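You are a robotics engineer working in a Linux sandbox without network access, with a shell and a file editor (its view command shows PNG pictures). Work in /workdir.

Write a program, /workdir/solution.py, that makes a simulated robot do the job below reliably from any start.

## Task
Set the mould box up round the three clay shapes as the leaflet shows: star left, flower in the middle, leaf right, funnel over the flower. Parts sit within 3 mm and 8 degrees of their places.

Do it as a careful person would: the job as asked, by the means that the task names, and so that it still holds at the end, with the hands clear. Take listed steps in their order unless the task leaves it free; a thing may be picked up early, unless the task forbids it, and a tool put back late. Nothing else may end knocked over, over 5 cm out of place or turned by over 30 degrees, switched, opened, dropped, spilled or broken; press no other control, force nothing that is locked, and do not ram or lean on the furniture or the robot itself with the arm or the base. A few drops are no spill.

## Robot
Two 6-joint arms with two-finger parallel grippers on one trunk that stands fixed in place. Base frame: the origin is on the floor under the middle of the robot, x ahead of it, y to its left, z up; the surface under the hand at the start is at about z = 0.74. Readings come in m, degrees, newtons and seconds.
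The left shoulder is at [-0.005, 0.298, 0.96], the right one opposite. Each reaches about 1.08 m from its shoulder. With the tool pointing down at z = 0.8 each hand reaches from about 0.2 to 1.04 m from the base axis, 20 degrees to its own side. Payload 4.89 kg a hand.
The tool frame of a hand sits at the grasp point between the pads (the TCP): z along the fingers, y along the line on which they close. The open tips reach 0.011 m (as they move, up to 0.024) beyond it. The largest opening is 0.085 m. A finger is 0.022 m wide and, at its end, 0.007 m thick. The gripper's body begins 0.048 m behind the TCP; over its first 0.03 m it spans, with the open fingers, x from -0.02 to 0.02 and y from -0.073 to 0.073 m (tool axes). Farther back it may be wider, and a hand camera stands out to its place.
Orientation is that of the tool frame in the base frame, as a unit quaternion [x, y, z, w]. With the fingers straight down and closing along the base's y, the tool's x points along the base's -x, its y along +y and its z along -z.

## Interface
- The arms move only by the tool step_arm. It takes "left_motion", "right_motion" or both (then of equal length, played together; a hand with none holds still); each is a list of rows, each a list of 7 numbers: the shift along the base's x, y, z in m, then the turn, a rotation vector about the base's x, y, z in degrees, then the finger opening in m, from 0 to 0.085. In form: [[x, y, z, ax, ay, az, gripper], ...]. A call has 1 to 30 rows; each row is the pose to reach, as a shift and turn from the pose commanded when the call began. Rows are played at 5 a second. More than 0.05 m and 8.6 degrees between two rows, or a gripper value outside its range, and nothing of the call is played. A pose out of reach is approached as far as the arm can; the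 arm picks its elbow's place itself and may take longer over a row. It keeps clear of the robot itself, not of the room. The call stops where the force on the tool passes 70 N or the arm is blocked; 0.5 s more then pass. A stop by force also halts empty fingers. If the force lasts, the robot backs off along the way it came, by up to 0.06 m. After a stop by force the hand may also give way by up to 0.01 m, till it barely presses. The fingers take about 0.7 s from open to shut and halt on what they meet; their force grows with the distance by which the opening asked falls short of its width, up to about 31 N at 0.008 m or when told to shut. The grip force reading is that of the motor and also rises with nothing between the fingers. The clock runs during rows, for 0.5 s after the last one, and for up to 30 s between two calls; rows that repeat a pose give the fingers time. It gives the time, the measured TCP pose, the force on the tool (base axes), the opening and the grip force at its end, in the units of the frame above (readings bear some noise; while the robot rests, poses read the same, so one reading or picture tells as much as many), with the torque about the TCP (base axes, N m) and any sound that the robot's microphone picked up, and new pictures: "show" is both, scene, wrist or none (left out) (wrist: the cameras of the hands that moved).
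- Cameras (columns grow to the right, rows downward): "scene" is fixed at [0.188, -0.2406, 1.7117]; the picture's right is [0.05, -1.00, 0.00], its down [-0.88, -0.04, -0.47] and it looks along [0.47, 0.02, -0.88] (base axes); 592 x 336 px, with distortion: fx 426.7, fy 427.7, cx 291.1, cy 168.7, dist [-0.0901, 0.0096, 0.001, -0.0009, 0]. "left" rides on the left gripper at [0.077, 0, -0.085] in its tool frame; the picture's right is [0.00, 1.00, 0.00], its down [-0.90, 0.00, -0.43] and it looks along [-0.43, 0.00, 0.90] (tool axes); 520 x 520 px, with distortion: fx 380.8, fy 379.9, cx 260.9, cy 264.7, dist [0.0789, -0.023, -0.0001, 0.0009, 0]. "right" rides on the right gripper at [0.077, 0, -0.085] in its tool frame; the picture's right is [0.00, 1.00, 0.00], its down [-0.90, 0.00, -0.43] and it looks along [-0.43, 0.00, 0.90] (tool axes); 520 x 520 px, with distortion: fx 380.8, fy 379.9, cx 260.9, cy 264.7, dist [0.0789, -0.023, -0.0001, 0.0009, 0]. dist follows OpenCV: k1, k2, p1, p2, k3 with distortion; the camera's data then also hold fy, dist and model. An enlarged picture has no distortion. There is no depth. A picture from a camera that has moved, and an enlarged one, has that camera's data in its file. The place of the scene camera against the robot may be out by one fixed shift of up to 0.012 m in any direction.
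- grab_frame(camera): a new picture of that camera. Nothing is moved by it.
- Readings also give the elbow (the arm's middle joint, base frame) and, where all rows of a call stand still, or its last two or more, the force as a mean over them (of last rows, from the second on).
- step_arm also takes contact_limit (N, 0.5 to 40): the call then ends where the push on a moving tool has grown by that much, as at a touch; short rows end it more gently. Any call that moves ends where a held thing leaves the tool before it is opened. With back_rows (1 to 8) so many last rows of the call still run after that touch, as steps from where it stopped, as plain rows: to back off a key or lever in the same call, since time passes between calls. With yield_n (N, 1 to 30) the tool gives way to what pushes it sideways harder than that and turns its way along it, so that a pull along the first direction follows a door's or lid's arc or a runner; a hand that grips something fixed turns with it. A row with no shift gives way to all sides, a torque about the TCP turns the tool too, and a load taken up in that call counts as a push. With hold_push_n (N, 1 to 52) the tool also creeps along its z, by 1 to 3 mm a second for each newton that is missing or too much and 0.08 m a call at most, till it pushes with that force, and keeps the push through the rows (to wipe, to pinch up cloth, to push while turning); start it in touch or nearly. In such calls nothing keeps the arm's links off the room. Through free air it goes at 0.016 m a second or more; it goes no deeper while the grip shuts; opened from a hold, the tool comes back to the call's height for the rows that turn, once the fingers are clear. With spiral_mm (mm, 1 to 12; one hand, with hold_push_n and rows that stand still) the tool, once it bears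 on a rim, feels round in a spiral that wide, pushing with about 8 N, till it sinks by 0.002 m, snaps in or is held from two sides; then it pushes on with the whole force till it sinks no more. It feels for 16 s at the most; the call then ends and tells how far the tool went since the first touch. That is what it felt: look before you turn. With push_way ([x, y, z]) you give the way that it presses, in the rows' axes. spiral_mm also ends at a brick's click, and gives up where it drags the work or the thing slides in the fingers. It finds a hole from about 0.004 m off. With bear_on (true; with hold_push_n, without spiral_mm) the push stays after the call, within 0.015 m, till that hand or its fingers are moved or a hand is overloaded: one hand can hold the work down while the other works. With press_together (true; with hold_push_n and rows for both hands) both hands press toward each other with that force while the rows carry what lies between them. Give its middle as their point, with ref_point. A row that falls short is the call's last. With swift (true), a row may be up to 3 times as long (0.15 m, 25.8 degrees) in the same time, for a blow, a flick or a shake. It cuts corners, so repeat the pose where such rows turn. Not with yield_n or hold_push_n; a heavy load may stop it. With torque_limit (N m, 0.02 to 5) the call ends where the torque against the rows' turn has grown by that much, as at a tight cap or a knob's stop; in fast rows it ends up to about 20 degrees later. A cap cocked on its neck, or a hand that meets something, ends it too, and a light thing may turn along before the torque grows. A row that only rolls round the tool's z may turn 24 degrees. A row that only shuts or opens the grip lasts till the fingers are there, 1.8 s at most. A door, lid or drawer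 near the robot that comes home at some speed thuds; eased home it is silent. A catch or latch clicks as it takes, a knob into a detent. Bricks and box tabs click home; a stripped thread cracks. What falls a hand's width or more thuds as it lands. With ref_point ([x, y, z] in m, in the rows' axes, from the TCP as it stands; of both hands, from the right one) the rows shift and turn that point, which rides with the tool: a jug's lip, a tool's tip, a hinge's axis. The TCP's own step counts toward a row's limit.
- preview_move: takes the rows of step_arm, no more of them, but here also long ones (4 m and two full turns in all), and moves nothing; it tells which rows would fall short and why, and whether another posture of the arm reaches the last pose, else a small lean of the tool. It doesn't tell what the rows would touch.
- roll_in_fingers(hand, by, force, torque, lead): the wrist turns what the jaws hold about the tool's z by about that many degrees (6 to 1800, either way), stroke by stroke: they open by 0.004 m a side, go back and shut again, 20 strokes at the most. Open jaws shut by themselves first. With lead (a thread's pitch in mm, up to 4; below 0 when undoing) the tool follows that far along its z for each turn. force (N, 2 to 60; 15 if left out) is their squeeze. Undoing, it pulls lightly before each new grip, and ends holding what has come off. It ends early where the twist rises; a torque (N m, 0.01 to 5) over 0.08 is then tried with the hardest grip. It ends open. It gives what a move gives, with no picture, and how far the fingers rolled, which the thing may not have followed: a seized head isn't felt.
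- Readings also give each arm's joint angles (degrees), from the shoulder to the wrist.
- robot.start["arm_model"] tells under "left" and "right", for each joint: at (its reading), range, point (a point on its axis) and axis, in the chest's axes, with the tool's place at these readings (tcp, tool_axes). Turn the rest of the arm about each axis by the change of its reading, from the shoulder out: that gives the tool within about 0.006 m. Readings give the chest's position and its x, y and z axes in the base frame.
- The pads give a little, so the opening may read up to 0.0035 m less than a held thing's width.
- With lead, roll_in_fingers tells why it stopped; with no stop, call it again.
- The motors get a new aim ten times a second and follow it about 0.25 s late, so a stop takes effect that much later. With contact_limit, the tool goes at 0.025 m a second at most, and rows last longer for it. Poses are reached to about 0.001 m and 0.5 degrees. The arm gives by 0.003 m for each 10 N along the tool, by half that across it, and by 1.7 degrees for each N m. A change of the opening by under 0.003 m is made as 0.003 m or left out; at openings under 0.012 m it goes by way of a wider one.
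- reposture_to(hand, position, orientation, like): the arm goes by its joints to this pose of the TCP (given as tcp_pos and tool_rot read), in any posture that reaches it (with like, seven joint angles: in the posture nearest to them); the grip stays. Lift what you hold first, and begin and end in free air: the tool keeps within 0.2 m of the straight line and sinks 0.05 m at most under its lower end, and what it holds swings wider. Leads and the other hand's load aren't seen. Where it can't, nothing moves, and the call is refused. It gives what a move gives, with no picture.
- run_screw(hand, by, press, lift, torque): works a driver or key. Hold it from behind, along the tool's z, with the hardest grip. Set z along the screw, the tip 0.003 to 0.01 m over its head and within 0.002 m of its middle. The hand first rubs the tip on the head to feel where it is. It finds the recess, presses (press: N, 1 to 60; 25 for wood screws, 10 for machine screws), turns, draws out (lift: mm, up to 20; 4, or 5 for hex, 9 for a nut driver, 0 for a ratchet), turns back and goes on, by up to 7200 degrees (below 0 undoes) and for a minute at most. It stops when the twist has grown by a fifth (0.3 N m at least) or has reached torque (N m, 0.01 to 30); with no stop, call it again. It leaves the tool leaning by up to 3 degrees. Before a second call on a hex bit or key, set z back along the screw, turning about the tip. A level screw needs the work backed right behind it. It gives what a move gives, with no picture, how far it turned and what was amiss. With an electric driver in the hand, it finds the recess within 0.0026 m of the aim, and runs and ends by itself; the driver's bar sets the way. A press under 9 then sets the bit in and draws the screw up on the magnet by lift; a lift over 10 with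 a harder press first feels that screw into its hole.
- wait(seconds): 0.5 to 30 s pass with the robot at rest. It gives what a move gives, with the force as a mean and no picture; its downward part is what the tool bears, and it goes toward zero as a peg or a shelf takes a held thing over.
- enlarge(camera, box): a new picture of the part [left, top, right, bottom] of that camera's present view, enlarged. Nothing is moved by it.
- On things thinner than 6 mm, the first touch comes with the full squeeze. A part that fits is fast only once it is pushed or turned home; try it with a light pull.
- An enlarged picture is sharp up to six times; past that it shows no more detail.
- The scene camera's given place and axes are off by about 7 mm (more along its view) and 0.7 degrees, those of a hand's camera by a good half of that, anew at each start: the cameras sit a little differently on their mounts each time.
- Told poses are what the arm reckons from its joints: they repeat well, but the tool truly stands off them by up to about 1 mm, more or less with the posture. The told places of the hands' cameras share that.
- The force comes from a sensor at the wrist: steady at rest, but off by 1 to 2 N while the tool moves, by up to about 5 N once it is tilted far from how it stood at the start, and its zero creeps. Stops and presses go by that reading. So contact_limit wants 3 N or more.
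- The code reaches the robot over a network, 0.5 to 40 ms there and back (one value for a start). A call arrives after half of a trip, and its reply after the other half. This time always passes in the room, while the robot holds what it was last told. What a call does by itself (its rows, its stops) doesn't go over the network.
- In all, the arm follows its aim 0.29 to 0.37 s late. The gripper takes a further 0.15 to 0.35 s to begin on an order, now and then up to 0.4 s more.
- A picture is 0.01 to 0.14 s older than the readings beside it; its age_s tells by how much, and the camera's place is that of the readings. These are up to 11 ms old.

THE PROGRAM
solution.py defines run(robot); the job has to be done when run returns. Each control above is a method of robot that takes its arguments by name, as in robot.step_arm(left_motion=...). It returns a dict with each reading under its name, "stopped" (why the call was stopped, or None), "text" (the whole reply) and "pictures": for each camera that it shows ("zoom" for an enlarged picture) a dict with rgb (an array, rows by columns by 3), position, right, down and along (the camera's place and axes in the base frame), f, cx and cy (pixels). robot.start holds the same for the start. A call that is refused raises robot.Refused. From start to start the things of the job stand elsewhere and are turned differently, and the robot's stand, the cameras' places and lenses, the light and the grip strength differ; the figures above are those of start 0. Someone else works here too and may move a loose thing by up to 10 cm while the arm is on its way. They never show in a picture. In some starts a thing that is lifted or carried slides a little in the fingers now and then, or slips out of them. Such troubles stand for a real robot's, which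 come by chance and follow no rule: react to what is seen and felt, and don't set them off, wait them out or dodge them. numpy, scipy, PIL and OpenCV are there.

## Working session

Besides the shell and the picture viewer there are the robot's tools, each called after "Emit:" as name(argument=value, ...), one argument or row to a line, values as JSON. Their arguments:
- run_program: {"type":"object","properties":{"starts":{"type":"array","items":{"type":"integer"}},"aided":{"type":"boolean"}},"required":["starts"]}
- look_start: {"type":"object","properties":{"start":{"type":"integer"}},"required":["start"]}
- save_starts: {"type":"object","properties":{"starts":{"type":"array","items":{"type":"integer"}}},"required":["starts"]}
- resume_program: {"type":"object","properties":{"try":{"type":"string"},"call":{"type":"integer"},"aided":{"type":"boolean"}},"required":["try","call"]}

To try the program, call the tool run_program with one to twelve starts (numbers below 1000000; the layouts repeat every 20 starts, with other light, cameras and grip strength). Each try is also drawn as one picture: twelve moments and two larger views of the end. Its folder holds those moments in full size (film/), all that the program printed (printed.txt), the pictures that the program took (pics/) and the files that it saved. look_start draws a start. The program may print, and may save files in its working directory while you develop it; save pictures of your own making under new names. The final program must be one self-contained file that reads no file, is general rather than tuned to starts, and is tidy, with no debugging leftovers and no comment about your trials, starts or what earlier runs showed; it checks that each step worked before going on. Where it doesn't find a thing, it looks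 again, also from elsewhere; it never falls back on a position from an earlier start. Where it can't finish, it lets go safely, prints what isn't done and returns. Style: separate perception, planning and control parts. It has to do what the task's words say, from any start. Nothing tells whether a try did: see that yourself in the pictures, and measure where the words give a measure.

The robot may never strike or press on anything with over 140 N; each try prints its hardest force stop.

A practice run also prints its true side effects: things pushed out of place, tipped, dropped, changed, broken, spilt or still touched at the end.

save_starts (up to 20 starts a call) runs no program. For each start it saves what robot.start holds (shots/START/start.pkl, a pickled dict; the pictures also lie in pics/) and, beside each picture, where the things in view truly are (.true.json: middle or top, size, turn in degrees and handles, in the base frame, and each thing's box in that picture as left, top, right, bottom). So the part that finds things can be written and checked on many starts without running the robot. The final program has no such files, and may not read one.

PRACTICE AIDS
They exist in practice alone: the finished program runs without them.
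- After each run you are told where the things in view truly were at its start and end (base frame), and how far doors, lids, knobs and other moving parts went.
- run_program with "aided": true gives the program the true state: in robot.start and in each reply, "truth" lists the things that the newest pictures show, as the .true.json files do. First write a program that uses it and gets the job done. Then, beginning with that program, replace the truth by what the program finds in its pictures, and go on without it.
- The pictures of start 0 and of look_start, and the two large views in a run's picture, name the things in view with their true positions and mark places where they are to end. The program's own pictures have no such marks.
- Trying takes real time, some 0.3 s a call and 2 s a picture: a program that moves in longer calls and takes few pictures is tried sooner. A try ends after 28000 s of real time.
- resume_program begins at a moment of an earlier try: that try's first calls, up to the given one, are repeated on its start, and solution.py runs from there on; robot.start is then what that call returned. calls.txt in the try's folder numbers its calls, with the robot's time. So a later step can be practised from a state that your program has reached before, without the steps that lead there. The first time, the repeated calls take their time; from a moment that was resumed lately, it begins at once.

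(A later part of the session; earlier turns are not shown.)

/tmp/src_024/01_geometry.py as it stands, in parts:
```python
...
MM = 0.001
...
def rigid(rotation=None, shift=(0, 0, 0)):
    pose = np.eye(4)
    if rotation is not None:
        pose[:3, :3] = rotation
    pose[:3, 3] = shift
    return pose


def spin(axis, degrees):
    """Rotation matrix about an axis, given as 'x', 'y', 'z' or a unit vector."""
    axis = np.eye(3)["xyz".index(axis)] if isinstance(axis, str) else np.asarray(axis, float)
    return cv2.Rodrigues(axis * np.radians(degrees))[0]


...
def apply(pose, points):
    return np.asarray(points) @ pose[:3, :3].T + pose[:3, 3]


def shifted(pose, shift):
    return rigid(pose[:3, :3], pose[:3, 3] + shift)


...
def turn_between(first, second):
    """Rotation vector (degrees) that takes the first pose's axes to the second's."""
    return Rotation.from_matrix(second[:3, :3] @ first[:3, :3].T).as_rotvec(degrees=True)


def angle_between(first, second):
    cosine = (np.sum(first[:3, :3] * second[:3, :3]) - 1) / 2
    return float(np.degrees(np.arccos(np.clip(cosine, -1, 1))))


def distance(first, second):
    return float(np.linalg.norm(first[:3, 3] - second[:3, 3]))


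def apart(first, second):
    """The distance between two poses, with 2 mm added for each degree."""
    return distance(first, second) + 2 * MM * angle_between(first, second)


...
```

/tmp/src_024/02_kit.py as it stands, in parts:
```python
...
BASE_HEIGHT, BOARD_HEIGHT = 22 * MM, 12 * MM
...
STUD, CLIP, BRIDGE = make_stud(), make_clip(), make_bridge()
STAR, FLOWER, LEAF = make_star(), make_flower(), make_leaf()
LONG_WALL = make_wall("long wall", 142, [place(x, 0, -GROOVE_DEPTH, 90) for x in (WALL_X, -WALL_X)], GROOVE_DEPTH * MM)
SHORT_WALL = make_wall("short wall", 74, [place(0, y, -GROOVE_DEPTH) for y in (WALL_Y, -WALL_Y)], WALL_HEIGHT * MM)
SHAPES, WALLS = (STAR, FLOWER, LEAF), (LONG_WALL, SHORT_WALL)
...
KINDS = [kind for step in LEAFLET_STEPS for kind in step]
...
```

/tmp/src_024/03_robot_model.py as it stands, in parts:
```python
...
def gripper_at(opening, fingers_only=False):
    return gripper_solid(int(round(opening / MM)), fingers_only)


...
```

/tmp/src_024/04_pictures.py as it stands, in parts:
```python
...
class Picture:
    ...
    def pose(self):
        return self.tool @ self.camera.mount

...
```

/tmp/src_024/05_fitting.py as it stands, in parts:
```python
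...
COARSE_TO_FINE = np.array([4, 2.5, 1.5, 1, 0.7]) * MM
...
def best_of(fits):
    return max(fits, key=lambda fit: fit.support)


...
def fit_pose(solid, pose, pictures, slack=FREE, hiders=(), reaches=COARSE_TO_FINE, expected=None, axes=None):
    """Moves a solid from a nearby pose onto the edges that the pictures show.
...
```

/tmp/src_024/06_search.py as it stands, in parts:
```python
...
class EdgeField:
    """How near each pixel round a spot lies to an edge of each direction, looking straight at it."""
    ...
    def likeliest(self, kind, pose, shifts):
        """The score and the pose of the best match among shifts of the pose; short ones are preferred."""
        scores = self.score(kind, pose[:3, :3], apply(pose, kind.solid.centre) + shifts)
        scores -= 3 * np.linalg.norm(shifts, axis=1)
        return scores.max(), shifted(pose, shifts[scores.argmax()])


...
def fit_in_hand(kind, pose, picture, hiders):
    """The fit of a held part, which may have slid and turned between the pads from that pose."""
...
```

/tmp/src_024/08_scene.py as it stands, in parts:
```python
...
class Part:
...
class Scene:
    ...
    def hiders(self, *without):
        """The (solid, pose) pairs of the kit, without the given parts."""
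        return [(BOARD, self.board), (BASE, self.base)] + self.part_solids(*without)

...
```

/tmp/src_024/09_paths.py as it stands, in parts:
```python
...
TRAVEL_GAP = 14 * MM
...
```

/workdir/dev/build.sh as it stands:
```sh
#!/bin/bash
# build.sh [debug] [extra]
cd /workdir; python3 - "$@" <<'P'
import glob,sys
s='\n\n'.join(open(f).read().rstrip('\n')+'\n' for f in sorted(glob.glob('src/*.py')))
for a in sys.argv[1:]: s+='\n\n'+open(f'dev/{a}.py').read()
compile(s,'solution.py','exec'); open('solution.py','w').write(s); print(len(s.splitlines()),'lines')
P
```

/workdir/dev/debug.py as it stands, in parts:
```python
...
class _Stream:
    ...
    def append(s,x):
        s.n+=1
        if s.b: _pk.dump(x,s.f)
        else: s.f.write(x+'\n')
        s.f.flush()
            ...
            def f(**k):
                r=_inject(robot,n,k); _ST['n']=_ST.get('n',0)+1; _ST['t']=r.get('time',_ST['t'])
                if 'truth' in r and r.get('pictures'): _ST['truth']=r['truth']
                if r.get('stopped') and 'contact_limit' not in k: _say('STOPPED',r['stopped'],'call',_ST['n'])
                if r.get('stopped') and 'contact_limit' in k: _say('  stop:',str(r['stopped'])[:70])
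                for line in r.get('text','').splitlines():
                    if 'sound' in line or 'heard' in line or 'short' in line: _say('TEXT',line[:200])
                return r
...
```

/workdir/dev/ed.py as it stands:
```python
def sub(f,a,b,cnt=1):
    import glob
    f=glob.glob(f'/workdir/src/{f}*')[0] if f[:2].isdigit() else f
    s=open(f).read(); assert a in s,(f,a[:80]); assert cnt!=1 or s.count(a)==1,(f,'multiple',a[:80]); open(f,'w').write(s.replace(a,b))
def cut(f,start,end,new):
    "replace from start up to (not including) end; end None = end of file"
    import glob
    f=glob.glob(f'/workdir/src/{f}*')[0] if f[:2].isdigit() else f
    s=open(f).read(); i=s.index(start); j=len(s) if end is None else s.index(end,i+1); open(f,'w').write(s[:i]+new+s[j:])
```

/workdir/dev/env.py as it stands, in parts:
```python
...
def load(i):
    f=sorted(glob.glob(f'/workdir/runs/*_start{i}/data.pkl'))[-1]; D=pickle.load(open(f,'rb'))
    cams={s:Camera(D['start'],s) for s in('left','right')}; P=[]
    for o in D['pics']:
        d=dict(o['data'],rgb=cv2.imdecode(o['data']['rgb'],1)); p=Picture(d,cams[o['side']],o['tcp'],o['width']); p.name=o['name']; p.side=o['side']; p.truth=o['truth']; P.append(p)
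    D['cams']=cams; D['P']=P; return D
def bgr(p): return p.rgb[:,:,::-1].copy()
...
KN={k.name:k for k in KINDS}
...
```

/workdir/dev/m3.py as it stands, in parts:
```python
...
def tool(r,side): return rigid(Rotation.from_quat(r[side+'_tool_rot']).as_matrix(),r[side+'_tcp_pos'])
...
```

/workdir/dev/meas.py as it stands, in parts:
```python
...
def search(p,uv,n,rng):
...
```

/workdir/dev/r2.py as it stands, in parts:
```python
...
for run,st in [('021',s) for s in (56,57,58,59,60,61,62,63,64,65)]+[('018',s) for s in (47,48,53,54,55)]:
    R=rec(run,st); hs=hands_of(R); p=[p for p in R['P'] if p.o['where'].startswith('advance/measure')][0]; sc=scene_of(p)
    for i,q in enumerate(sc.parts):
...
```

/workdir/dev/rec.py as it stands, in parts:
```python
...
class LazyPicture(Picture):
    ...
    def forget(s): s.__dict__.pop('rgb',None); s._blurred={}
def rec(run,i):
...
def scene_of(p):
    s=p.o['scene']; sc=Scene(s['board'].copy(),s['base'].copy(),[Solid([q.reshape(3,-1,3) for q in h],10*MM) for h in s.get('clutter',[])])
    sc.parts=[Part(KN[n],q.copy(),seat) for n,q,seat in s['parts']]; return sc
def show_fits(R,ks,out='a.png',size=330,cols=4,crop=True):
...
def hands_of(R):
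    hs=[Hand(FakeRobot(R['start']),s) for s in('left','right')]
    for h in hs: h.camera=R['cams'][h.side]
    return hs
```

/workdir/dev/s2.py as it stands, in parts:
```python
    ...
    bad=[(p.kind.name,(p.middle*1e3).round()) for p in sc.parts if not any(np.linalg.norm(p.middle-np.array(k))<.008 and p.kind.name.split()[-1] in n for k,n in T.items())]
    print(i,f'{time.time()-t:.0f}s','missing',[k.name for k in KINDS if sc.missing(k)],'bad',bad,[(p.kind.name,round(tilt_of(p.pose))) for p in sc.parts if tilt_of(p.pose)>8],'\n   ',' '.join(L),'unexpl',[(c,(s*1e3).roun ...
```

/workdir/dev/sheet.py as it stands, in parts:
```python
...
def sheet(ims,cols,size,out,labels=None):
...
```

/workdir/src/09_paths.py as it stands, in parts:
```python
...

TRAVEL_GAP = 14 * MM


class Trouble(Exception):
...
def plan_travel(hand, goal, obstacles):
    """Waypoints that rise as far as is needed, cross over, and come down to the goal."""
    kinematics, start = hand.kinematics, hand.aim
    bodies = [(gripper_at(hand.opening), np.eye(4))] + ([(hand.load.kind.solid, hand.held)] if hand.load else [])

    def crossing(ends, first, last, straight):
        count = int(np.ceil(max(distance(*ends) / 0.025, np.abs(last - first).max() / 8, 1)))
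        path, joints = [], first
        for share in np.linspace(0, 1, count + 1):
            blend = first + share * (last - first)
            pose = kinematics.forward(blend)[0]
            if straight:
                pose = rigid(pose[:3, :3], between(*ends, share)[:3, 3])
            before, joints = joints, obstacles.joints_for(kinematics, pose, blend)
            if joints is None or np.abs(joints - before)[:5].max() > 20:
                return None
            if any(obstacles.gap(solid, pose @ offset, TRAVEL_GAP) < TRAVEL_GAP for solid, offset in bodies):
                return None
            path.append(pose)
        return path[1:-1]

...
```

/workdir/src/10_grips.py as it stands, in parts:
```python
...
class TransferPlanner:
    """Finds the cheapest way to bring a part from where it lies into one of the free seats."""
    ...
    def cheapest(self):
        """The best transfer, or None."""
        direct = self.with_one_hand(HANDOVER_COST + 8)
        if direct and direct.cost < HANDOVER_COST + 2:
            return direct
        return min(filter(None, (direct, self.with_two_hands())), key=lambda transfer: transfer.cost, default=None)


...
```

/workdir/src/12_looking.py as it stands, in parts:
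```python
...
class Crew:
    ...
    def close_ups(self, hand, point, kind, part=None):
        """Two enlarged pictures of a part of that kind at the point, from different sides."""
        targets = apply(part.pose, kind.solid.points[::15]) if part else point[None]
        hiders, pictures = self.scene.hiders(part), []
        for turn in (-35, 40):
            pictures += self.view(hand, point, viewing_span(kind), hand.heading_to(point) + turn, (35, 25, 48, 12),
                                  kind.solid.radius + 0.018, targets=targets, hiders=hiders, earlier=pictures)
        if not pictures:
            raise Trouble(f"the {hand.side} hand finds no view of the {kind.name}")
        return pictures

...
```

```bash
cd /workdir/runs; sed -n 317,326p 024_start72/log.txt | cut -c1-200; sed -n 394,452p 024_start72/log.txt | cut -c1-200
```

```text
[539s cpu64] PLAN short wall cost 0.2 right->right w 6/6 gripcost 0.1 tilt 1/0 seat 0 tcp [-0.   0.  59.4]
[554s cpu64]    fit 226 short wall pics [100] sup 0.98/1.00 n115 d [-0.8 -1.6  2.3] [ 0. -0.  0.]
[554s cpu64]    fit 227 short wall pics [100] sup 0.94/1.00 n112 d [0.2 0.3 0.4] [ 0.2 -0.3  0.2]
[554s cpu64]    fit 228 short wall pics [100] sup 0.94/1.00 n112 d [ 0.  -0.1  0.1] [ 0.2 -0.3  0.2]
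[556s cpu64]   creep  err [-0.15  0.06  0.28] 0.15 F [-0.7  0.6  1. ] call 278
[559s cpu64]   creep  err [-0.04  0.13 -0.72] 0.15 F [-0.4  0.9  1.1] call 279
[561s cpu64]  shut 5.9 vs 6.0
[565s cpu64] STOPPED stopped in row 9 (right hand): the held thing left the tool; the commanded pose is now the measured one call 282
[565s cpu64] TROUBLE in advance/mount/insert/travel the short wall has left the right hand
[616s cpu65]    fit 229 base pics [101, 102, 103, 104, 105, 106, 107, 108, 109] sup 0.68/1.00 n9862 d [-0.5  0.   0. ] [-0.  0.  0.]
[688s cpu71] PLAN short wall cost 0.2 left->left w 6/6 gripcost 0.1 tilt 0/0 seat 1 tcp [-0.   0.  59.4]
[693s cpu71]    fit 285 short wall pics [121] sup 0.99/1.00 n92 d [-0.2 -1.7  1.2] [-0. -0.  0.]
[693s cpu71]    fit 286 short wall pics [121] sup 0.99/1.00 n96 d [-0.2 -0.8  0.3] [-0.3  0.   0.2]
[693s cpu71]    fit 287 short wall pics [121] sup 0.99/1.00 n96 d [-0.  -0.1  0.1] [-0.3  0.   0.2]
[695s cpu71]   creep  err [0.4  0.74 0.21] 0.28 F [-0.3  0.2  1.5] call 342
[697s cpu71]   creep  err [-0.24 -0.19  0.41] 0.28 F [-0.1  0.2  0.4] call 343
[699s cpu71]  shut 5.9 vs 6.0
[705s cpu71]    fit 288 short wall pics [122] sup 0.97/1.00 n106 d [ 0.5 -0.  -0.2] [-0.4  0.8  0. ]
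[705s cpu71]    fit 289 base pics [123] sup 0.81/1.00 n808 d [-0.1  0.3  0.1] [-0.   0.  -0.1]
[705s cpu71]    fit 290 base pics [123] sup 0.81/1.00 n809 d [-0.1  0.3  0.1] [-0.   0.  -0.1]
[705s cpu71]    fit 291 long wall pics [123] sup 1.00/1.00 n92 d [ 0.  -0.1  0. ] [ 0.  -0.2  0.1]
[705s cpu71]    fit 292 long wall pics [123] sup 0.99/1.00 n79 d [-0.1 -0.1 -0. ] [0.  0.1 0.2]
[708s cpu71]   creep  err [-0.38 -0.61  0.33] 0.43 F [-0.2  0.8  0.5] call 350
[708s cpu71]    fit 293 short wall pics [124] sup 0.97/1.00 n106 d [-0.1  0.  -0. ] [0.1 0.1 0.1]
[708s cpu71]    fit 294 base pics [125] sup 0.81/1.00 n720 d [ 0.1 -0.4  0.1] [-0.  0. -0.]
[708s cpu71]    fit 295 base pics [125] sup 0.81/1.00 n720 d [ 0.1 -0.4  0.1] [-0.  0. -0.]
[708s cpu71]    fit 296 long wall pics [125] sup 0.52/0.55 n36 d [-0.1  0.5  0. ] [-0.  -0.1  0. ]
[708s cpu71]    fit 297 long wall pics [125] sup 0.93/1.00 n77 d [-0.1 -0.1 -0. ] [0.  0.1 0.2]
[710s cpu71]   creep  err [ 0.22  0.65 -0.36] 0.41 F [-0.3  0.9  1. ] call 353
[721s cpu71]   creep  err [0.02 0.05 0.94] 0.42 F [0.5 0.3 1.8] call 355
[725s cpu71] done insert call 357
[725s cpu72]    fit 298 base pics [126] sup 0.82/1.00 n811 d [0.  0.1 0.1] [-0.   0.   0.1]
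[725s cpu72]    fit 299 base pics [126] sup 0.82/1.00 n811 d [0.  0.1 0.1] [-0.   0.   0.1]
[725s cpu72]    fit 300 short wall pics [127] sup 0.89/1.00 n163 d [-4.1 -1.2  8.2] [0. 0. 0.]
[725s cpu72]    fit 301 short wall pics [127] sup 0.90/1.00 n158 d [ 0.3  0.  -0.9] [-0.2  0.6  0.1]
[725s cpu72]    fit 302 short wall pics [127] sup 0.95/1.00 n147 d [-1.8 -0.   1.9] [ 0.3 -1.8  0.2]
[741s cpu72]    fit 303 short wall pics [128, 129] sup 0.91/1.00 n249 d [-0.5 -0.2  0.7] [-0.1  0.2  0.1]
[741s cpu72]    fit 304 base pics [130] sup 0.78/1.00 n898 d [ 0.1 -0.1 -0.3] [0. 0. 0.]
[741s cpu72]    fit 305 base pics [130] sup 0.78/1.00 n898 d [ 0.1 -0.1 -0.3] [0. 0. 0.]
[741s cpu72] measured left short wall [677.8 -98.2 787.3] [677.8 -98.2 761.3] t0.0 y0.0
[741s cpu72] done mount call 367
[756s cpu72]    fit 306 clip pics [131, 132] sup 0.96/1.00 n660 d [0.3 0.  0.6] [ 0.6  0.1 -0.3]
[756s cpu73]    search 307 clip [ 665. -162.  760.] pics [131, 132] sup 0.97/1.00 [ 656.6 -155.4  752.2] t0.0 y-84.8
[756s cpu73] measured right clip [ 664.9 -162.3  761.1] [ 656.6 -155.4  752.2] t0.0 y-84.8
[756s cpu74] PLAN clip cost 0.4 right->right w 18/18 gripcost 0.2 tilt 0/0 seat 0 tcp [21.5  0.  27.4]
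[762s cpu74]    fit 308 clip pics [133] sup 0.92/1.00 n238 d [ 0.1 -0.2  0.1] [-0. -0.  0.]
[762s cpu74]    fit 309 clip pics [133] sup 0.92/1.00 n240 d [ 0.1 -0.2  0.1] [-0.7 -0.1  0.1]
[762s cpu74]    fit 310 clip pics [133] sup 0.92/1.00 n240 d [0.  0.  0.1] [-0.7 -0.1  0.1]
[764s cpu74]   creep  err [-0.24 -0.39  0.15] 0.23 F [ 0.1 -0.2  0.9] call 376
[767s cpu74]   creep  err [-0.28 -0.43  0.35] 0.23 F [0.2 0.1 1.3] call 377
[769s cpu74]  shut 18.0 vs 17.6
[776s cpu74]    fit 311 clip pics [134] sup 0.22/1.00 n114 d [ 0.3 -0.  -0.1] [-0.1  0.9 -0.7]
[776s cpu74]    fit 312 clip pics [134] sup 0.27/1.00 n119 d [ 3.5 -0.  -0. ] [-0.3 -7.2 -1.1]
[776s cpu74]    fit 313 clip pics [134] sup 0.83/1.00 n125 d [ 3.7 -0.2  2.5] [ 1.2 -3.9 -1.8]
[776s cpu74]    fit 314 clip pics [134] sup 0.86/1.00 n59 d [-1.4 -0.2 -0.7] [ 0.7 13.3 -1.4]
[776s cpu74]    fit 315 clip pics [134] sup 0.83/1.00 n105 d [ 0.4 -0.4  0. ] [ 0.2 -5.6 -0.8]
[776s cpu74]    fit 316 clip pics [134] sup 0.77/1.00 n105 d [-1.  -0.4 -3.3] [ 0.4 -2.  -0.8]
[776s cpu74]    fit 317 clip pics [134] sup 0.76/1.00 n105 d [-1.1 -0.4 -2.4] [ 0.5  6.2 -0.8]
[776s cpu74]    fit 318 base pics [135] sup 0.31/1.00 n607 d [-0.5  0.7  0.3] [-0.   0.   0.1]
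[776s cpu74]    fit 319 base pics [135] sup 0.78/1.00 n694 d [-0.5  4.5  0.1] [-0.   0.  -0.5]
[776s cpu74]    fit 320 long wall pics [135] sup 0.96/0.98 n99 d [-0. -0.  0.] [0.1 0.  0. ]
[776s cpu74]    fit 321 short wall pics [135] sup 0.95/1.00 n128 d [-0.1  0.   0. ] [-0. -0. -0.]
[776s cpu74] TROUBLE in advance/mount/insert/measure_seat the clip has shifted in the fingers too far to be set in
[793s cpu74]   stop: stopped in row 5 (right hand): the force on the tool changed by as muc
[793s cpu74]   creep TOUCH err [ 0.08  0.66 34.28] 0.24 F [2.1 2.9 3.1] call 386
[797s cpu74] done put_down call 388
[841s cpu75]    fit 322 base pics [136, 137, 138, 139, 140, 141, 142, 143, 144] sup 0.64/1.00 n7283 d [ 0.1 -0.1  0.3] [ 0.   0.  -0.1]
[841s cpu76]    fit 323 base pics [136, 137, 138, 139, 140, 141, 142, 143, 144] sup 0.65/1.00 n7283 d [ 0.  -0.3  0.3] [ 0.   0.  -0.1]
[841s cpu77]    fit 324 long wall pics [144, 140] sup 0.93/1.00 n308 d [ 0.2 -0.2  0.3] [-0.3 -0.   0. ]
```

```bash
cd /workdir/dev; export PYTHONPATH=.:$PYTHONPATH; sed -n 377,390p ../runs/024_start72/calls.txt | cut -c1-400; cat sheet.py; cat > q5.py <<'E'
from rec import *
R=rec('024',72)
ims=[bgr(R['P'][k]) for k in (133,134,135)]
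ims2,lab=show_fits(R,[313,314],crop=False)
sheet(ims+ims2,'/workdir/pics/a72.png') if 0 else cv2.imwrite('/workdir/pics/a72.png',np.hstack([cv2.resize(i,(400,400)) for i in ims+ims2[:1]]))
for k in (133,134,135): print(k,R['P'][k].tool,[ (t['name'],t.get('centre'),t.get('turn')) for t in R['P'][k].o['truth'] if 'clip' in t['name'] or 'base' in t['name']])
E
python3 q5.py
```

```text
377 766.6 s step_arm
378 768.8 s step_arm
379 770.8 s step_arm
380 776.4 s step_arm
381 776.4 s enlarge
382 776.6 s enlarge
383 783.5 s step_arm
384 790.1 s step_arm
385 791.5 s step_arm
386 793.0 s step_arm
387 794.8 s step_arm
388 796.8 s step_arm
389 802.2 s step_arm
390 806.9 s step_arm
import cv2,numpy as np,sys
def sheet(ims,cols,size,out,labels=None):
    T=[]
    for k,im in enumerate(ims):
        s=size/max(im.shape[:2]); im=cv2.resize(im,None,fx=s,fy=s,interpolation=cv2.INTER_AREA if s<1 else cv2.INTER_CUBIC)
        t=np.zeros((size,size,3),np.uint8); t[:im.shape[0],:im.shape[1]]=im[:size,:size]
        if labels: cv2.putText(t,str(labels[k]),(3,14),0,0.45,(0,0,0),3); cv2.putText(t,str(labels[k]),(3,14),0,0.45,(0,255,255),1)
        T.append(t)
    while len(T)%cols: T.append(np.zeros_like(T[0]))
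    cv2.imwrite(out,np.vstack([np.hstack(T[i:i+cols]) for i in range(0,len(T),cols)]))
if __name__=='__main__':
    d,cols,size=sys.argv[1],int(sys.argv[2]),int(sys.argv[3]); N=sys.argv[4:]
    sheet([cv2.imread(f'{d}/{n}.png') for n in N],cols,size,'/workdir/dev/a.png',N)
133 [[ 0.094 -0.996 -0.004  0.659]
 [-0.996 -0.094 -0.002 -0.176]
 [ 0.002  0.004 -1.     0.819]
 [ 0.     0.     0.     1.   ]] [('orange corner clip', [0.795, 0.05, 0.761], None), ('orange corner clip', [0.665, -0.163, 0.761], None), ('orange corner clip', [0.795, -0.17, 0.761], None), ('orange corner clip', [0.807, -0.081, 0.761], None), ('black mould base', [0.678, -0.03, 0.763], None)]
134 [[ 1.     0.002 -0.005  0.659]
 [ 0.002 -1.     0.002 -0.098]
 [-0.005 -0.002 -1.     0.881]
 [ 0.     0.     0.     1.   ]] [('orange corner clip', [0.795, 0.05, 0.761], None), ('orange corner clip', [0.65, -0.092, 0.84], None), ('orange corner clip', [0.795, -0.17, 0.761], None), ('orange corner clip', [0.807, -0.08, 0.761], None), ('black mould base', [0.678, -0.026, 0.763], None)]
135 [[ 1.     0.002 -0.005  0.659]
 [ 0.002 -1.     0.002 -0.098]
 [-0.005 -0.002 -1.     0.881]
 [ 0.     0.     0.     1.   ]] [('orange corner clip', [0.795, 0.05, 0.761], None), ('orange corner clip', [0.65, -0.092, 0.84], None), ('orange corner clip', [0.795, -0.17, 0.761], None), ('orange corner clip', [0.807, -0.08, 0.761], None), ('black mould base', [0.678, -0.026, 0.763], None)]
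```

View /workdir/pics/a72.png

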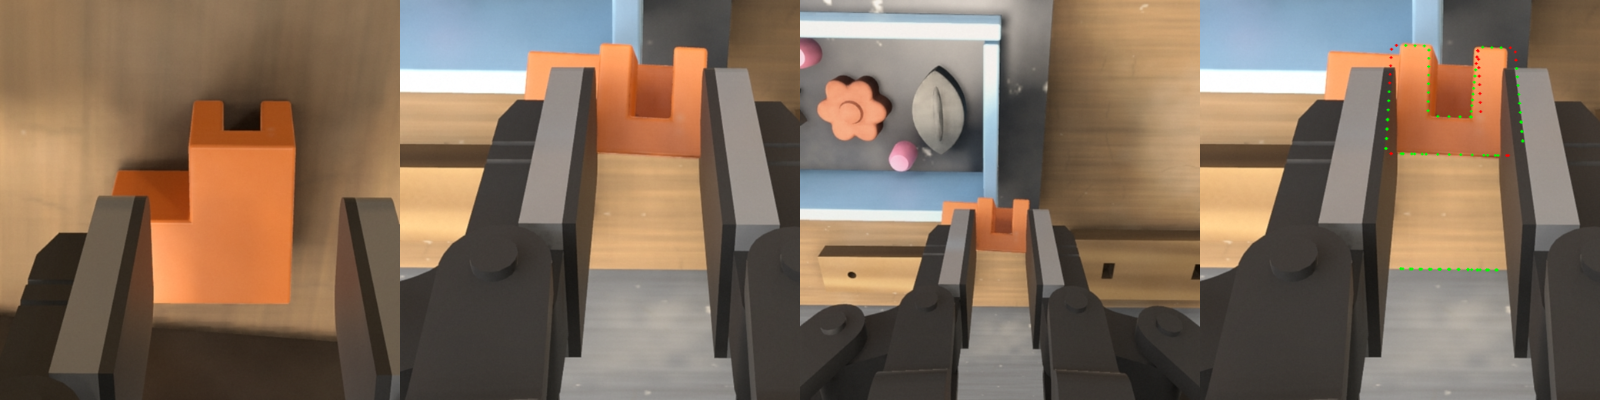

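```bash
cd /workdir; grep -n "def fit_in_hand" -A32 src/06_search.py src/05_fitting.py | cut -d- -f3- ; grep -n "def best_of" -A8 src/05_fitting.py src/06_search.py| cut -d- -f3-;  grep -n "def fit_pose" -A62 src/05_fitting.py | cut -d- -f2-
```

```text
src/06_search.py:152:def fit_in_hand(kind, pose, picture, hiders):
    """The fit of a held part, which may have slid and turned between the pads from that pose."""
    solid, axes = kind.solid, picture.tool[:3, :3]
    firm = np.r_[0.8 * MM, 0.4 * MM, 0.6 * MM, np.radians([0.6, 2.5, 2])]
    loose = np.r_[4 * MM, 0.4 * MM, 4 * MM, np.radians([1, 15, 8])]
    fit = fit_pose(solid, pose, [picture], firm, hiders, COARSE_TO_FINE[1:], axes=axes)
    if fit.support > 0.9 * fit.in_sight:
        return fit
    middle = apply(pose, solid.centre)
    edges, guesses = EdgeField(picture, middle, solid.radius), []
    slides = np.array([(x, 0, z) for x in range(-14, 15) for z in range(-14, 19)]) * MM @ axes.T
    for angle in range(-40, 41, 8):
        rotation = spin(axes[:, 1], angle) @ pose[:3, :3]
        score, guess = edges.likeliest(kind, rigid(rotation, middle - rotation @ solid.centre), slides)
        guesses.append((score - abs(angle) / 1000, guess))
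    starts = [pose] + [guess for _, guess in sorted(guesses, key=lambda guess: -guess[0])[:5]]
    slid = best_of(fit_pose(solid, start, [picture], loose, hiders, axes=axes) for start in starts)
    return slid if slid.support > fit.support + 0.07 else fit
src/05_fitting.py:21:def best_of(fits):
    return max(fits, key=lambda fit: fit.support)


def hidden(points, eye, hiders):
    """Which points the (solid, pose) pairs hide from the eye."""
    covered = np.zeros(len(points), bool)
    if len(points):
        middle = points.mean(0)
121:def fit_pose(solid, pose, pictures, slack=FREE, hiders=(), reaches=COARSE_TO_FINE, expected=None, axes=None):
    """Moves a solid from a nearby pose onto the edges that the pictures show.

    slack is the doubt about the expected pose, along and about the given axes; hiders are
    (solid, pose) pairs that may be in front of it."""
    expected = pose if expected is None else expected
    frame = np.kron(np.eye(2), np.eye(3) if axes is None else axes)
    stiffness = frame @ np.diag(1 / slack ** 2) @ frame.T
    for reach in reaches:
        edges = [Edges(solid, pose, picture, hiders, reach) for picture in pictures]
        pull = np.r_[expected[:3, 3] - pose[:3, 3], np.radians(turn_between(pose, expected))]
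        jacobians = [found.jacobian(pose[:3, 3]) for found in edges]
        pose = nudged(pose, solve_step(edges, jacobians, stiffness, pull, reach))
    return judge(solid, pose, pictures, hiders)


def fit_mount(camera, base, pictures, whole_view):
    """Moves the camera's mount and the base from nearby poses until the pictures show the base,
    and the whole view shows the open fingers, where they should be. Returns the base's fit."""
    slack = np.r_[[10 * MM] * 3, np.radians([0.02, 0.02, 5]), [5 * MM] * 3, np.radians([0.4] * 3)]
    for reach in np.array([9, 7, 5, 4, 3, 2, 1.5, 1, 1, 1]) * MM:
        edges = [Edges(BASE, base, picture, (), reach) for picture in pictures]
        edges.append(Edges(OPEN_PADS, whole_view.tool, whole_view, (), reach))
        edges[-1].weight *= 3
        jacobians = [np.c_[found.jacobian(base[:3, 3]) * (picture is not whole_view),
                           -found.jacobian(picture.pose[:3, 3]) @ np.kron(np.eye(2), picture.tool[:3, :3])]
                     for found, picture in zip(edges, pictures + [whole_view])]
        pull = np.r_[np.zeros(3), np.cross(base[:3, 2], UP), (camera.told_mount - camera.mount)[:3, 3],
                     np.radians(turn_between(camera.mount, camera.told_mount))]
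        step = solve_step(edges, jacobians, np.diag(1 / slack ** 2), pull, reach)
        base, camera.mount = nudged(base, step[:6]), nudged(camera.mount, step[6:])
    return judge(BASE, base, pictures)


def calibrate(camera, base, pictures, whole_view):
    """Gives the camera the mount that fits best, searching all round the told mount and the base's
    rough pose; returns the base's fit."""
    results, shifts = [], np.diag([5, 5, 5, 12, 12, 0]) * MM
    for shift in np.vstack([shifts, -shifts[:5]]):
        camera.mount = shifted(camera.told_mount, shift[:3])
        fit = fit_mount(camera, shifted(base, shift[3:]), pictures, whole_view)
        results.append((fit.support + 0.5 * judge(OPEN_PADS, whole_view.tool, [whole_view]).support, camera.mount, fit))
    _, camera.mount, fit = max(results, key=lambda result: result[0])
    return fit
```

```bash
cd /workdir/dev; export PYTHONPATH=.:$PYTHONPATH; cat > q6.py <<'E'
from rec import *
import sys
def fit2(kind, pose, picture, hiders):
    solid, axes = kind.solid, picture.tool[:3, :3]
    firm = np.r_[0.8 * MM, 0.4 * MM, 0.6 * MM, np.radians([0.6, 2.5, 2])]
    loose = np.r_[4 * MM, 0.4 * MM, 4 * MM, np.radians([1, 15, 8])]
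    fit = fit_pose(solid, pose, [picture], firm, hiders, COARSE_TO_FINE[1:], axes=axes)
    if fit.support > 0.9 * fit.in_sight:
        return fit
    middle = apply(pose, solid.centre)
    edges, guesses = EdgeField(picture, middle, solid.radius), []
    slides = np.array([(x, 0, z) for x in range(-14, 15) for z in range(-14, 27)]) * MM @ axes.T
    for angle in range(-72, 73, 8):
        rotation = spin(axes[:, 1], angle) @ pose[:3, :3]
        score, guess = edges.likeliest(kind, rigid(rotation, middle - rotation @ solid.centre), slides)
        guesses.append((score - abs(angle) / 1000, guess))
    starts = [pose] + [guess for _, guess in sorted(guesses, key=lambda guess: -guess[0])[:5]]
    slid = best_of(fit_pose(solid, start, [picture], loose, hiders, axes=axes) for start in starts)
    return slid if slid.support > fit.support + 0.07 else fit
n=d=0
for run,st in [(sys.argv[1],int(s)) for s in sys.argv[2:]]:
    R=rec(run,st)
    for p in R['P']:
        if not p.o['where'].endswith('measure_load'): continue
        sc=scene_of(p); kind=KN[p.o['load']]; pose=p.tool@p.o['held']
        part=min((q for q in sc.parts if q.kind is kind),key=lambda q:distance(q.pose,pose))
        a=fit_in_hand(kind,pose,p,sc.hiders(part)); b=fit2(kind,pose,p,sc.hiders(part)); n+=1
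        if apart(a.pose,b.pose)>1.5*MM:
            c=apply(pose,kind.solid.centre); ts=[np.array(t['centre']) for t in p.o['truth'] if kind.name.split()[-1] in t['name']]
            t=min(ts,key=lambda t:np.linalg.norm(t-c)) if ts else c*0
            print(st,p.n,kind.name,[(f'{f.support:.2f}',f.seen,((apply(f.pose,kind.solid.centre)-t)*1e3).round().tolist(),round(angle_between(pose,f.pose))) for f in (a,b)],flush=True)
        p.forget()
    del R
print(n)
E
(timeout 560 python3 q6.py 024 72 66 67 68 69 70 71 73 74 75 > /tmp/o1 &  timeout 560 python3 q6.py 021 56 57 58 59 60 61 62 63 64 > /tmp/o2; wait); cat /tmp/o1 /tmp/o2
```

```text
303
272
```

```bash
cd /workdir; grep -n "MEETINGS" src/*.py; grep -n "class EdgeField" -A48 src/06_search.py | cut -d- -f2-; cd dev; export PYTHONPATH=.:$PYTHONPATH; cat > q7.py <<'E'
from rec import *
R=rec('024',72); p=R['P'][134]; sc=scene_of(p); kind=CLIP; pose=p.tool@p.o['held']; solid=kind.solid
part=min((q for q in sc.parts if q.kind is kind),key=lambda q:distance(q.pose,pose)); hiders=sc.hiders(part); axes=p.tool[:3,:3]
loose = np.r_[4 * MM, 0.4 * MM, 4 * MM, np.radians([1, 15, 8])]
middle = apply(pose, solid.centre); print(middle)
edges = EdgeField(p, middle, solid.radius)
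slides = np.array([(x, 0, z) for x in range(-14, 15) for z in range(-14, 27)]) * MM @ axes.T
for angle in range(-96, 97, 8):
    rotation = spin(axes[:, 1], angle) @ pose[:3, :3]
    score, guess = edges.likeliest(kind, rigid(rotation, middle - rotation @ solid.centre), slides)
    f=fit_pose(solid, guess, [p], loose, hiders, axes=axes)
    print(angle,round(score,2),apply(guess,solid.centre),'->',round(f.support,2),f.seen,apply(f.pose,solid.centre),turn_between(pose,f.pose).round())
E
timeout 200 python3 q7.py
```

```text
src/10_grips.py:11:LOW_MEETINGS = [(x, 0, 0.2) for x in (0.45, 0.55, 0.65)]        # heights count from the top of the base
src/10_grips.py:12:HIGH_MEETINGS = [(x, y, 0.27) for x in (0.55, 0.65) for y in (0, 0.1, -0.1)]
src/10_grips.py:227:            for points in LOW_MEETINGS, HIGH_MEETINGS:
60:class EdgeField:
    """How near each pixel round a spot lies to an edge of each direction, looking straight at it."""

    def __init__(self, picture, spot, radius):
        self.eye = picture.pose[:3, 3]
        self.axes, self.span = facing(spot - self.eye), np.linalg.norm(spot - self.eye)
        self.f = TEMPLATE_RADIUS * self.span / radius
        self.half = TEMPLATE_SIZE // 2 + TEMPLATE_SHIFT
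        steps = np.arange(-2 * self.half, 2 * self.half + 1) / (2 * self.f)
        rays = np.stack(np.broadcast_arrays(steps[None, :], steps[:, None], 1.0), -1) @ self.axes.T
        points = self.eye + rays * self.span
        pixels = picture.project(points)
        patch = sample(picture.blurred(max(0.6, 0.3 * picture.f / self.f)), pixels)
        right, down = (cv2.Sobel(patch, cv2.CV_32F, *order) / 4 for order in ((1, 0), (0, 1)))
        changes = np.array([np.linalg.norm(down * np.cos(a) - right * np.sin(a), axis=2)
                            for a in np.arange(EDGE_BINS) * np.pi / EDGE_BINS])
        strongest = changes.max(0) + 1e-6
        ridge = (strongest / cv2.dilate(strongest, np.ones((5, 5)))) ** 2
        strength = np.clip(strongest / (patch.mean(2) + 40) / (2 * CLEAR_CONTRAST) - 0.2, 0, 1) * ridge
        strength *= picture.holds(pixels)
        self.maps = np.array([cv2.GaussianBlur(cv2.dilate(layer, np.ones((4, 4))), (0, 0), 1.6)[::2, ::2]
                              for layer in (strength * (changes / strongest) ** 5).astype(np.float32)])

    def best_matches(self, templates, count):
        """Rotations and lines of sight of the templates that match best."""
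        windows = np.lib.stride_tricks.sliding_window_view(self.maps, (TEMPLATE_SIZE,) * 2, (1, 2))
        scores = templates.matrix @ windows.transpose(0, 3, 4, 1, 2).reshape(templates.matrix.shape[1], -1)
        for k in np.argsort(-scores.max(1))[:count]:
            row, column = np.array(np.unravel_index(scores[k].argmax(), windows.shape[1:3])) - TEMPLATE_SHIFT
            yield self.axes @ templates.rotations[k], self.axes @ [column / self.f, row / self.f, 1]

    def score(self, kind, rotation, centres):
        """How well the part, turned like that, matches with its middle at each of the centres."""
        solid, templates = kind.solid, templates_of(kind)
        index = templates.visible[np.argmax(templates.directions @ (rotation.T @ (self.eye - centres.mean(0))))]
        points = (centres[:, None] + (solid.points[index] - solid.centre) @ rotation.T - self.eye) @ self.axes
        cells = np.round(points[..., :2] / points[..., 2:] * self.f).astype(int) + self.half
        column, row = np.moveaxis(np.clip(cells, 0, 2 * self.half), -1, 0)
        return self.maps[edge_bins(solid.tangents[index] @ rotation.T @ self.axes), row, column].mean(1)

    def likeliest(self, kind, pose, shifts):
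        """The score and the pose of the best match among shifts of the pose; short ones are preferred."""
        scores = self.score(kind, pose[:3, :3], apply(pose, kind.solid.centre) + shifts)
        scores -= 3 * np.linalg.norm(shifts, axis=1)
        return scores.max(), shifted(pose, shifts[scores.argmax()])


def pose_gap(kind, first, second, turns=None):
    """Shift and angle between two poses of a part, counting its symmetry."""
[ 0.645 -0.091  0.862]
-96 0.55 [ 0.654 -0.091  0.861] -> 0.56 124 [ 0.659 -0.091  0.867] [-3. 96.  1.]
-88 0.51 [ 0.655 -0.091  0.861] -> 0.56 133 [ 0.66  -0.091  0.866] [ 3. 95. -3.]
-80 0.52 [ 0.651 -0.091  0.855] -> 0.58 83 [ 0.652 -0.091  0.858] [ 2. 82. -1.]
-72 0.5 [ 0.651 -0.091  0.866] -> 0.43 65 [ 0.652 -0.091  0.867] [ 0. 66. -0.]
-64 0.53 [ 0.653 -0.091  0.865] -> 0.62 95 [ 0.656 -0.091  0.866] [ 2. 55. -2.]
-56 0.55 [ 0.653 -0.091  0.865] -> 0.58 76 [ 0.655 -0.091  0.866] [ 1. 54. -1.]
-48 0.57 [ 0.653 -0.091  0.862] -> 0.85 78 [ 0.654 -0.091  0.862] [ 2. 45. -2.]
-40 0.57 [ 0.653 -0.091  0.861] -> 0.83 58 [ 0.653 -0.091  0.861] [ 0. 45. -0.]
-32 0.58 [ 0.655 -0.091  0.862] -> 0.87 75 [ 0.654 -0.091  0.862] [ 1. 46. -2.]
-24 0.56 [ 0.656 -0.091  0.863] -> 0.8 77 [ 0.655 -0.091  0.86 ] [-0. 29. -0.]
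-16 0.55 [ 0.651 -0.091  0.858] -> 0.79 105 [ 0.65  -0.091  0.855] [ 1. 14. -1.]
-8 0.54 [ 0.651 -0.091  0.857] -> 0.77 105 [ 0.65  -0.091  0.855] [ 1. 14. -1.]
0 0.54 [ 0.652 -0.091  0.857] -> 0.76 105 [ 0.65  -0.091  0.855] [ 0. 14. -1.]
8 0.54 [ 0.652 -0.091  0.86 ] -> 0.83 106 [ 0.651 -0.091  0.859] [ 0. -6. -1.]
16 0.6 [ 0.655 -0.091  0.866] -> 0.83 125 [ 0.658 -0.091  0.869] [  1. -20.  -2.]
24 0.56 [ 0.655 -0.091  0.865] -> 0.83 125 [ 0.658 -0.091  0.869] [  1. -20.  -2.]
32 0.52 [ 0.654 -0.091  0.867] -> 0.56 134 [ 0.655 -0.091  0.868] [  1. -28.  -1.]
40 0.48 [ 0.653 -0.091  0.871] -> 0.37 62 [ 0.653 -0.091  0.872] [  0. -45.  -0.]
48 0.51 [ 0.649 -0.091  0.841] -> 0.91 125 [ 0.65  -0.091  0.841] [ -3. -52.   0.]
56 0.54 [ 0.655 -0.091  0.847] -> 0.9 119 [ 0.65  -0.09   0.842] [ -1. -52.  -2.]
64 0.51 [ 0.655 -0.091  0.85 ] -> 0.37 147 [ 0.661 -0.091  0.859] [  2. -61.   1.]
72 0.46 [ 0.65  -0.091  0.844] -> 0.35 121 [ 0.652 -0.091  0.846] [  2. -68.   0.]
80 0.46 [ 0.658 -0.091  0.866] -> 0.49 153 [ 0.659 -0.091  0.866] [  1. -85.   3.]
88 0.45 [ 0.654 -0.091  0.859] -> 0.49 151 [ 0.658 -0.091  0.865] [  1. -85.   3.]
96 0.47 [ 0.65  -0.091  0.854] -> 0.41 152 [ 0.653 -0.091  0.86 ] [  1. -92.   3.]
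```

```bash
cd /workdir/dev; export PYTHONPATH=.:$PYTHONPATH; sed -i 's/key=lambda guess: -guess\[0\])\[:5\]\]/key=lambda guess: -guess[0])]/' q6.py; grep -n "starts =" q6.py
(timeout 560 python3 q6.py 024 72 66 67 68 69 70 71 73 74 75 > /tmp/o1 &  timeout 560 python3 q6.py 021 56 57 58 59 60 61 62 63 64 > /tmp/o2; wait); cat /tmp/o1 /tmp/o2
```

```text
17:    starts = [pose] + [guess for _, guess in sorted(guesses, key=lambda guess: -guess[0])]
72 134 clip [('0.87', 75, [4.0, 1.0, 22.0], 46), ('0.91', 125, [-0.0, 1.0, 1.0], 52)]
303
272
```

```bash
cd /workdir/dev; export PYTHONPATH=.:$PYTHONPATH; cat > e2.py <<'E'
from ed import *
cut('06','    edges, guesses = EdgeField(picture, middle, solid.radius), []','    slid = best_of(','''    edges, starts = EdgeField(picture, middle, solid.radius), [pose]
    slides = np.array([(x, 0, z) for x in range(-14, 15) for z in range(-14, 27)]) * MM @ axes.T
    for angle in range(-72, 73, 8):
        rotation = spin(axes[:, 1], angle) @ pose[:3, :3]
        starts.append(edges.likeliest(kind, rigid(rotation, middle - rotation @ solid.centre), slides)[1])
''')
sub('09','''TRAVEL_GAP = 14 * MM
''','''TRAVEL_GAP = 14 * MM
LOAD_GAP = 30 * MM      # a held part may swing down in the fingers
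''')
sub('09','''    bodies = [(gripper_at(hand.opening), np.eye(4))] + ([(hand.load.kind.solid, hand.held)] if hand.load else [])
''','''    bodies = [(gripper_at(hand.opening), np.eye(4), TRAVEL_GAP)]
    if hand.load:
        bodies.append((hand.load.kind.solid, hand.held, LOAD_GAP))
''')
sub('09','''pose @ offset, TRAVEL_GAP) < TRAVEL_GAP for solid, offset in bodies''','''pose @ offset, gap) < gap for solid, offset, gap in bodies''')
E
cat ed.py; python3 e2.py; tail -20 ../src/06_search.py; grep -n "likeliest" ../src/*.py
```

```text
def sub(f,a,b,cnt=1):
    import glob
    f=glob.glob(f'/workdir/src/{f}*')[0] if f[:2].isdigit() else f
    s=open(f).read(); assert a in s,(f,a[:80]); assert cnt!=1 or s.count(a)==1,(f,'multiple',a[:80]); open(f,'w').write(s.replace(a,b))
def cut(f,start,end,new):
    "replace from start up to (not including) end; end None = end of file"
    import glob
    f=glob.glob(f'/workdir/src/{f}*')[0] if f[:2].isdigit() else f
    s=open(f).read(); i=s.index(start); j=len(s) if end is None else s.index(end,i+1); open(f,'w').write(s[:i]+new+s[j:])
            for start, reaches in ((pose, COARSE_TO_FINE), (unturned, COARSE_TO_FINE[2:]))]
    return max(fits, key=lambda fit: fit.support - pose_gap(kind, fit.pose, pose)[1] / 100)


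def fit_in_hand(kind, pose, picture, hiders):
    """The fit of a held part, which may have slid and turned between the pads from that pose."""
    solid, axes = kind.solid, picture.tool[:3, :3]
    firm = np.r_[0.8 * MM, 0.4 * MM, 0.6 * MM, np.radians([0.6, 2.5, 2])]
    loose = np.r_[4 * MM, 0.4 * MM, 4 * MM, np.radians([1, 15, 8])]
    fit = fit_pose(solid, pose, [picture], firm, hiders, COARSE_TO_FINE[1:], axes=axes)
    if fit.support > 0.9 * fit.in_sight:
        return fit
    middle = apply(pose, solid.centre)
    edges, starts = EdgeField(picture, middle, solid.radius), [pose]
    slides = np.array([(x, 0, z) for x in range(-14, 15) for z in range(-14, 27)]) * MM @ axes.T
    for angle in range(-72, 73, 8):
        rotation = spin(axes[:, 1], angle) @ pose[:3, :3]
        starts.append(edges.likeliest(kind, rigid(rotation, middle - rotation @ solid.centre), slides)[1])
    slid = best_of(fit_pose(solid, start, [picture], loose, hiders, axes=axes) for start in starts)
    return slid if slid.support > fit.support + 0.07 else fit
../src/05_fitting.py:86:        """The offset of the likeliest contrast for each point and its weight in a fit."""
../src/06_search.py:100:    def likeliest(self, kind, pose, shifts):
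../src/06_search.py:145:    _, moved = EdgeField(picture, apply(pose, kind.solid.centre), kind.solid.radius).likeliest(kind, pose, shifts)
../src/06_search.py:165:        starts.append(edges.likeliest(kind, rigid(rotation, middle - rotation @ solid.centre), slides)[1])
```

```bash
cd /workdir/dev; export PYTHONPATH=.:$PYTHONPATH; cat > e3.py <<'E'
from ed import *
sub('06','"""The score and the pose of the best match among shifts of the pose; short ones are preferred."""','"""The best match among shifts of the pose; short ones are preferred."""')
sub('06','return scores.max(), shifted(pose, shifts[scores.argmax()])','return shifted(pose, shifts[scores.argmax()])')
sub('06','    _, moved = EdgeField','    moved = EdgeField')
sub('06','solid.centre), slides)[1])','solid.centre), slides))')
E
python3 e3.py; ls ../runs | sed 's/_start/ /' | awk '{a[$1]=a[$1]" "$2} END{for(k in a) print k":"a[k]}' | sort
cat > q8.py <<'E'
# every recorded plan situation, replayed with the present planner
from rec import *
import sys,time,re
for arg in sys.argv[1:]:
    run,st=arg.split(':')
    try: R=rec(run,int(st))
    except Exception as e: print(arg,'none'); continue
    hs=hands_of(R); L=R['log'].splitlines(); out=[]
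    for i,l in enumerate(L):
        m=re.search(r'PLAN (.+?) cost ([\d.]+) (\w+)->(\w+)',l)
        if not m or (m[3]==m[4] and float(m[2])<3): continue
        nxt=next((re.search(r'fit \d+ .+? pics \[(\d+)\]',x) for x in L[i+1:i+3] if ' fit ' in x),None)
        if not nxt: continue
        p=R['P'][int(nxt[1])]; sc=scene_of(p); kind=KN[m[1]]
        q=min((q for q in sc.parts if q.kind is kind and q.seat is None),key=lambda q:np.linalg.norm(q.middle-p.tool[:3,3]))
        t=time.time(); r=TransferPlanner(sc,q,hs).cheapest()
        out.append(f"{m[1]} {m[2]}>"+(f"{r.cost:.1f}"+('' if r.meeting is None else 'H' if r.meeting[2,3]>sc.base[2,3]+.25 else 'L') if r else 'NONE'))
    print(arg,'; '.join(out),flush=True); del R
E
(timeout 570 python3 q8.py 021:{56,57,58,59,60,61,62,63,64,65} > /tmp/o1 &  timeout 570 python3 q8.py 018:{47,48,49,50,51,52,53,54,55} 024:{66,67,72,73,75} > /tmp/o2; wait); cat /tmp/o1 /tmp/o2
```

```text
013: 1 14 16 17 18 19 3 5 7 9
014: 19 20 22 24 26 28 30 31 32 33
015: 21 22 23 25 27 29 34 35
016: 36 37 38 39 40 41 42 43
017: 44 45 46 47 48 49 50 51
018: 44 47 48 49 52 53 54 55
019: 52
020: 52
021: 56 57 58 59 60 61 62 63 64 65
022: 65
023: 65
024: 66 67 68 69 70 71 72 73 74 75
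021:56 stud 7.8>7.8L; leaf 7.4>7.4L
021:57 stud 4.2>4.2; leaf 5.4>5.3
021:58 star 5.1>5.1
021:59 flower 3.7>3.7; leaf 3.6>3.6
021:60 flower 4.9>4.9; leaf 3.5>3.5
021:61 leaf 7.3>7.3L; star 4.1>4.1; clip 3.9>3.9
021:62 leaf 7.3>7.3L; flower 6.2>6.2L; star 5.5>5.5
021:63 stud 7.8>7.8L; stud 7.9>7.9L; star 5.7>6.6
021:64 leaf 7.5>7.5L
021:65 stud 11.2>11.2L; stud 7.8>7.8L
018:47 
018:48 star 6.7>6.7L; star 6.7>6.7L; flower 17.0>17.0L; long wall 11.7>11.7L; short wall 7.3>7.3L; clip 8.2>8.2L
018:49 
018:50 none
018:51 none
018:52 leaf 12.7>12.7L
018:53 stud 7.8>7.8L; leaf 7.3>7.3L; flower 8.4>8.4L; long wall 9.1>9.1L; long wall 10.0>10.0L; short wall 7.2>7.2L
018:54 stud 4.3>4.3
018:55 stud 7.8>7.8L; leaf 7.6>7.6L; leaf 7.5>7.5L; leaf 7.9>7.9L; star 7.7>7.7L; flower 6.1>6.1L; long wall 9.5>9.5L
024:66 leaf 7.3>7.3L; star 4.5>4.5
024:67 
024:72 leaf 12.7>12.7L; clip 6.8>6.8
024:73 leaf 7.3>7.3L; flower 8.4>8.4L
024:75 leaf 7.6>7.6L
```

```bash
cd /workdir/dev; export PYTHONPATH=.:$PYTHONPATH; cat > q9.py <<'E'
from rec import *
import sys,time
rng=np.random.default_rng(1)
for st in map(int,sys.argv[1:]):
    R=rec('024',st); hs=hands_of(R); p=[p for p in R['P'] if p.o['where'].startswith('advance/measure')][0]; out=[]
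    for kind,rot in [(STAR,spin('x',180)),(FLOWER,spin('x',180)),(LEAF,spin('x',180)),(STUD,spin('y',97)),(CLIP,spin('x',180)),(CLIP,spin('x',90)),(BRIDGE,spin('x',180)),(LONG_WALL,spin('x',90)),(SHORT_WALL,spin('x',90))]:
        sc=scene_of(p); sc.parts=[]
        for k in KINDS:
            if KINDS.index(k)<KINDS.index(kind) and not(k in SHAPES and kind in SHAPES): sc.parts+=[Part(k,sc.base@pl,i) for i,pl in enumerate(k.places)]
        pose=rigid(spin('z',rng.uniform(0,360))@rot); c=apply(pose,kind.solid.corners)
        spot=apply(sc.board,[-.23,rng.uniform(-.25,.25),-BOARD_HEIGHT])
        q=Part(kind,shifted(pose,spot-np.r_[c.mean(0)[:2],c[:,2].min()])); sc.parts.append(q)
        t=time.time(); r=TransferPlanner(sc,q,hs).cheapest()
        out.append(f"{kind.name} "+(f"{r.cost:.1f}"+('' if r.meeting is None else 'H' if r.meeting[2,3]>sc.base[2,3]+.25 else 'L') if r else 'NONE')+f" {time.time()-t:.0f}s")
    print(st,sc.base[:2,3],'; '.join(out),flush=True); del R
E
(timeout 570 python3 q9.py 71 70 68 > /tmp/o1 &  timeout 570 python3 q9.py 75 67 66 > /tmp/o2; wait); cat /tmp/o1 /tmp/o2; cd ..; dev/build.sh debug
```

```text
71 [0.627 0.02 ] star 6.7L 5s; flower 6.1L 7s; leaf 7.3L 5s; stud 7.9L 10s; clip 8.5L 6s; clip 7.6L 6s; bridge 6.6L 7s; long wall 10.1L 2s; short wall 7.2L 2s
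70 [ 0.678 -0.031] star 6.7L 4s; flower 6.1L 6s; leaf 7.3L 4s; stud 7.9L 10s; clip 8.5L 6s; clip 6.9 1s; bridge 6.6L 5s; long wall 10.1L 1s; short wall 7.2L 1s
68 [ 0.728 -0.079] star 6.7L 6s; flower 6.1L 5s; leaf 7.3L 4s; stud 7.9L 9s; clip 8.5L 5s; clip 6.6 0s; bridge 6.6L 5s; long wall 10.1L 1s; short wall 7.2L 1s
75 [0.778 0.02 ] star 6.7L 6s; flower 6.1L 7s; leaf 7.3L 5s; stud 7.9L 11s; clip 8.5L 6s; clip 6.4 0s; bridge 6.7L 6s; long wall 10.1L 2s; short wall 7.3L 2s
67 [0.628 0.021] star 6.7L 4s; flower 6.1L 6s; leaf 7.3L 4s; stud 7.9L 11s; clip 8.5L 6s; clip 6.9 1s; bridge 6.6L 5s; long wall 10.1L 1s; short wall 7.2L 1s
66 [ 0.728 -0.031] star 6.7L 7s; flower 6.1L 5s; leaf 7.3L 6s; stud 7.9L 11s; clip 8.5L 6s; clip 6.6 0s; bridge 6.6L 5s; long wall 10.1L 1s; short wall 7.2L 1s
2416 lines
```

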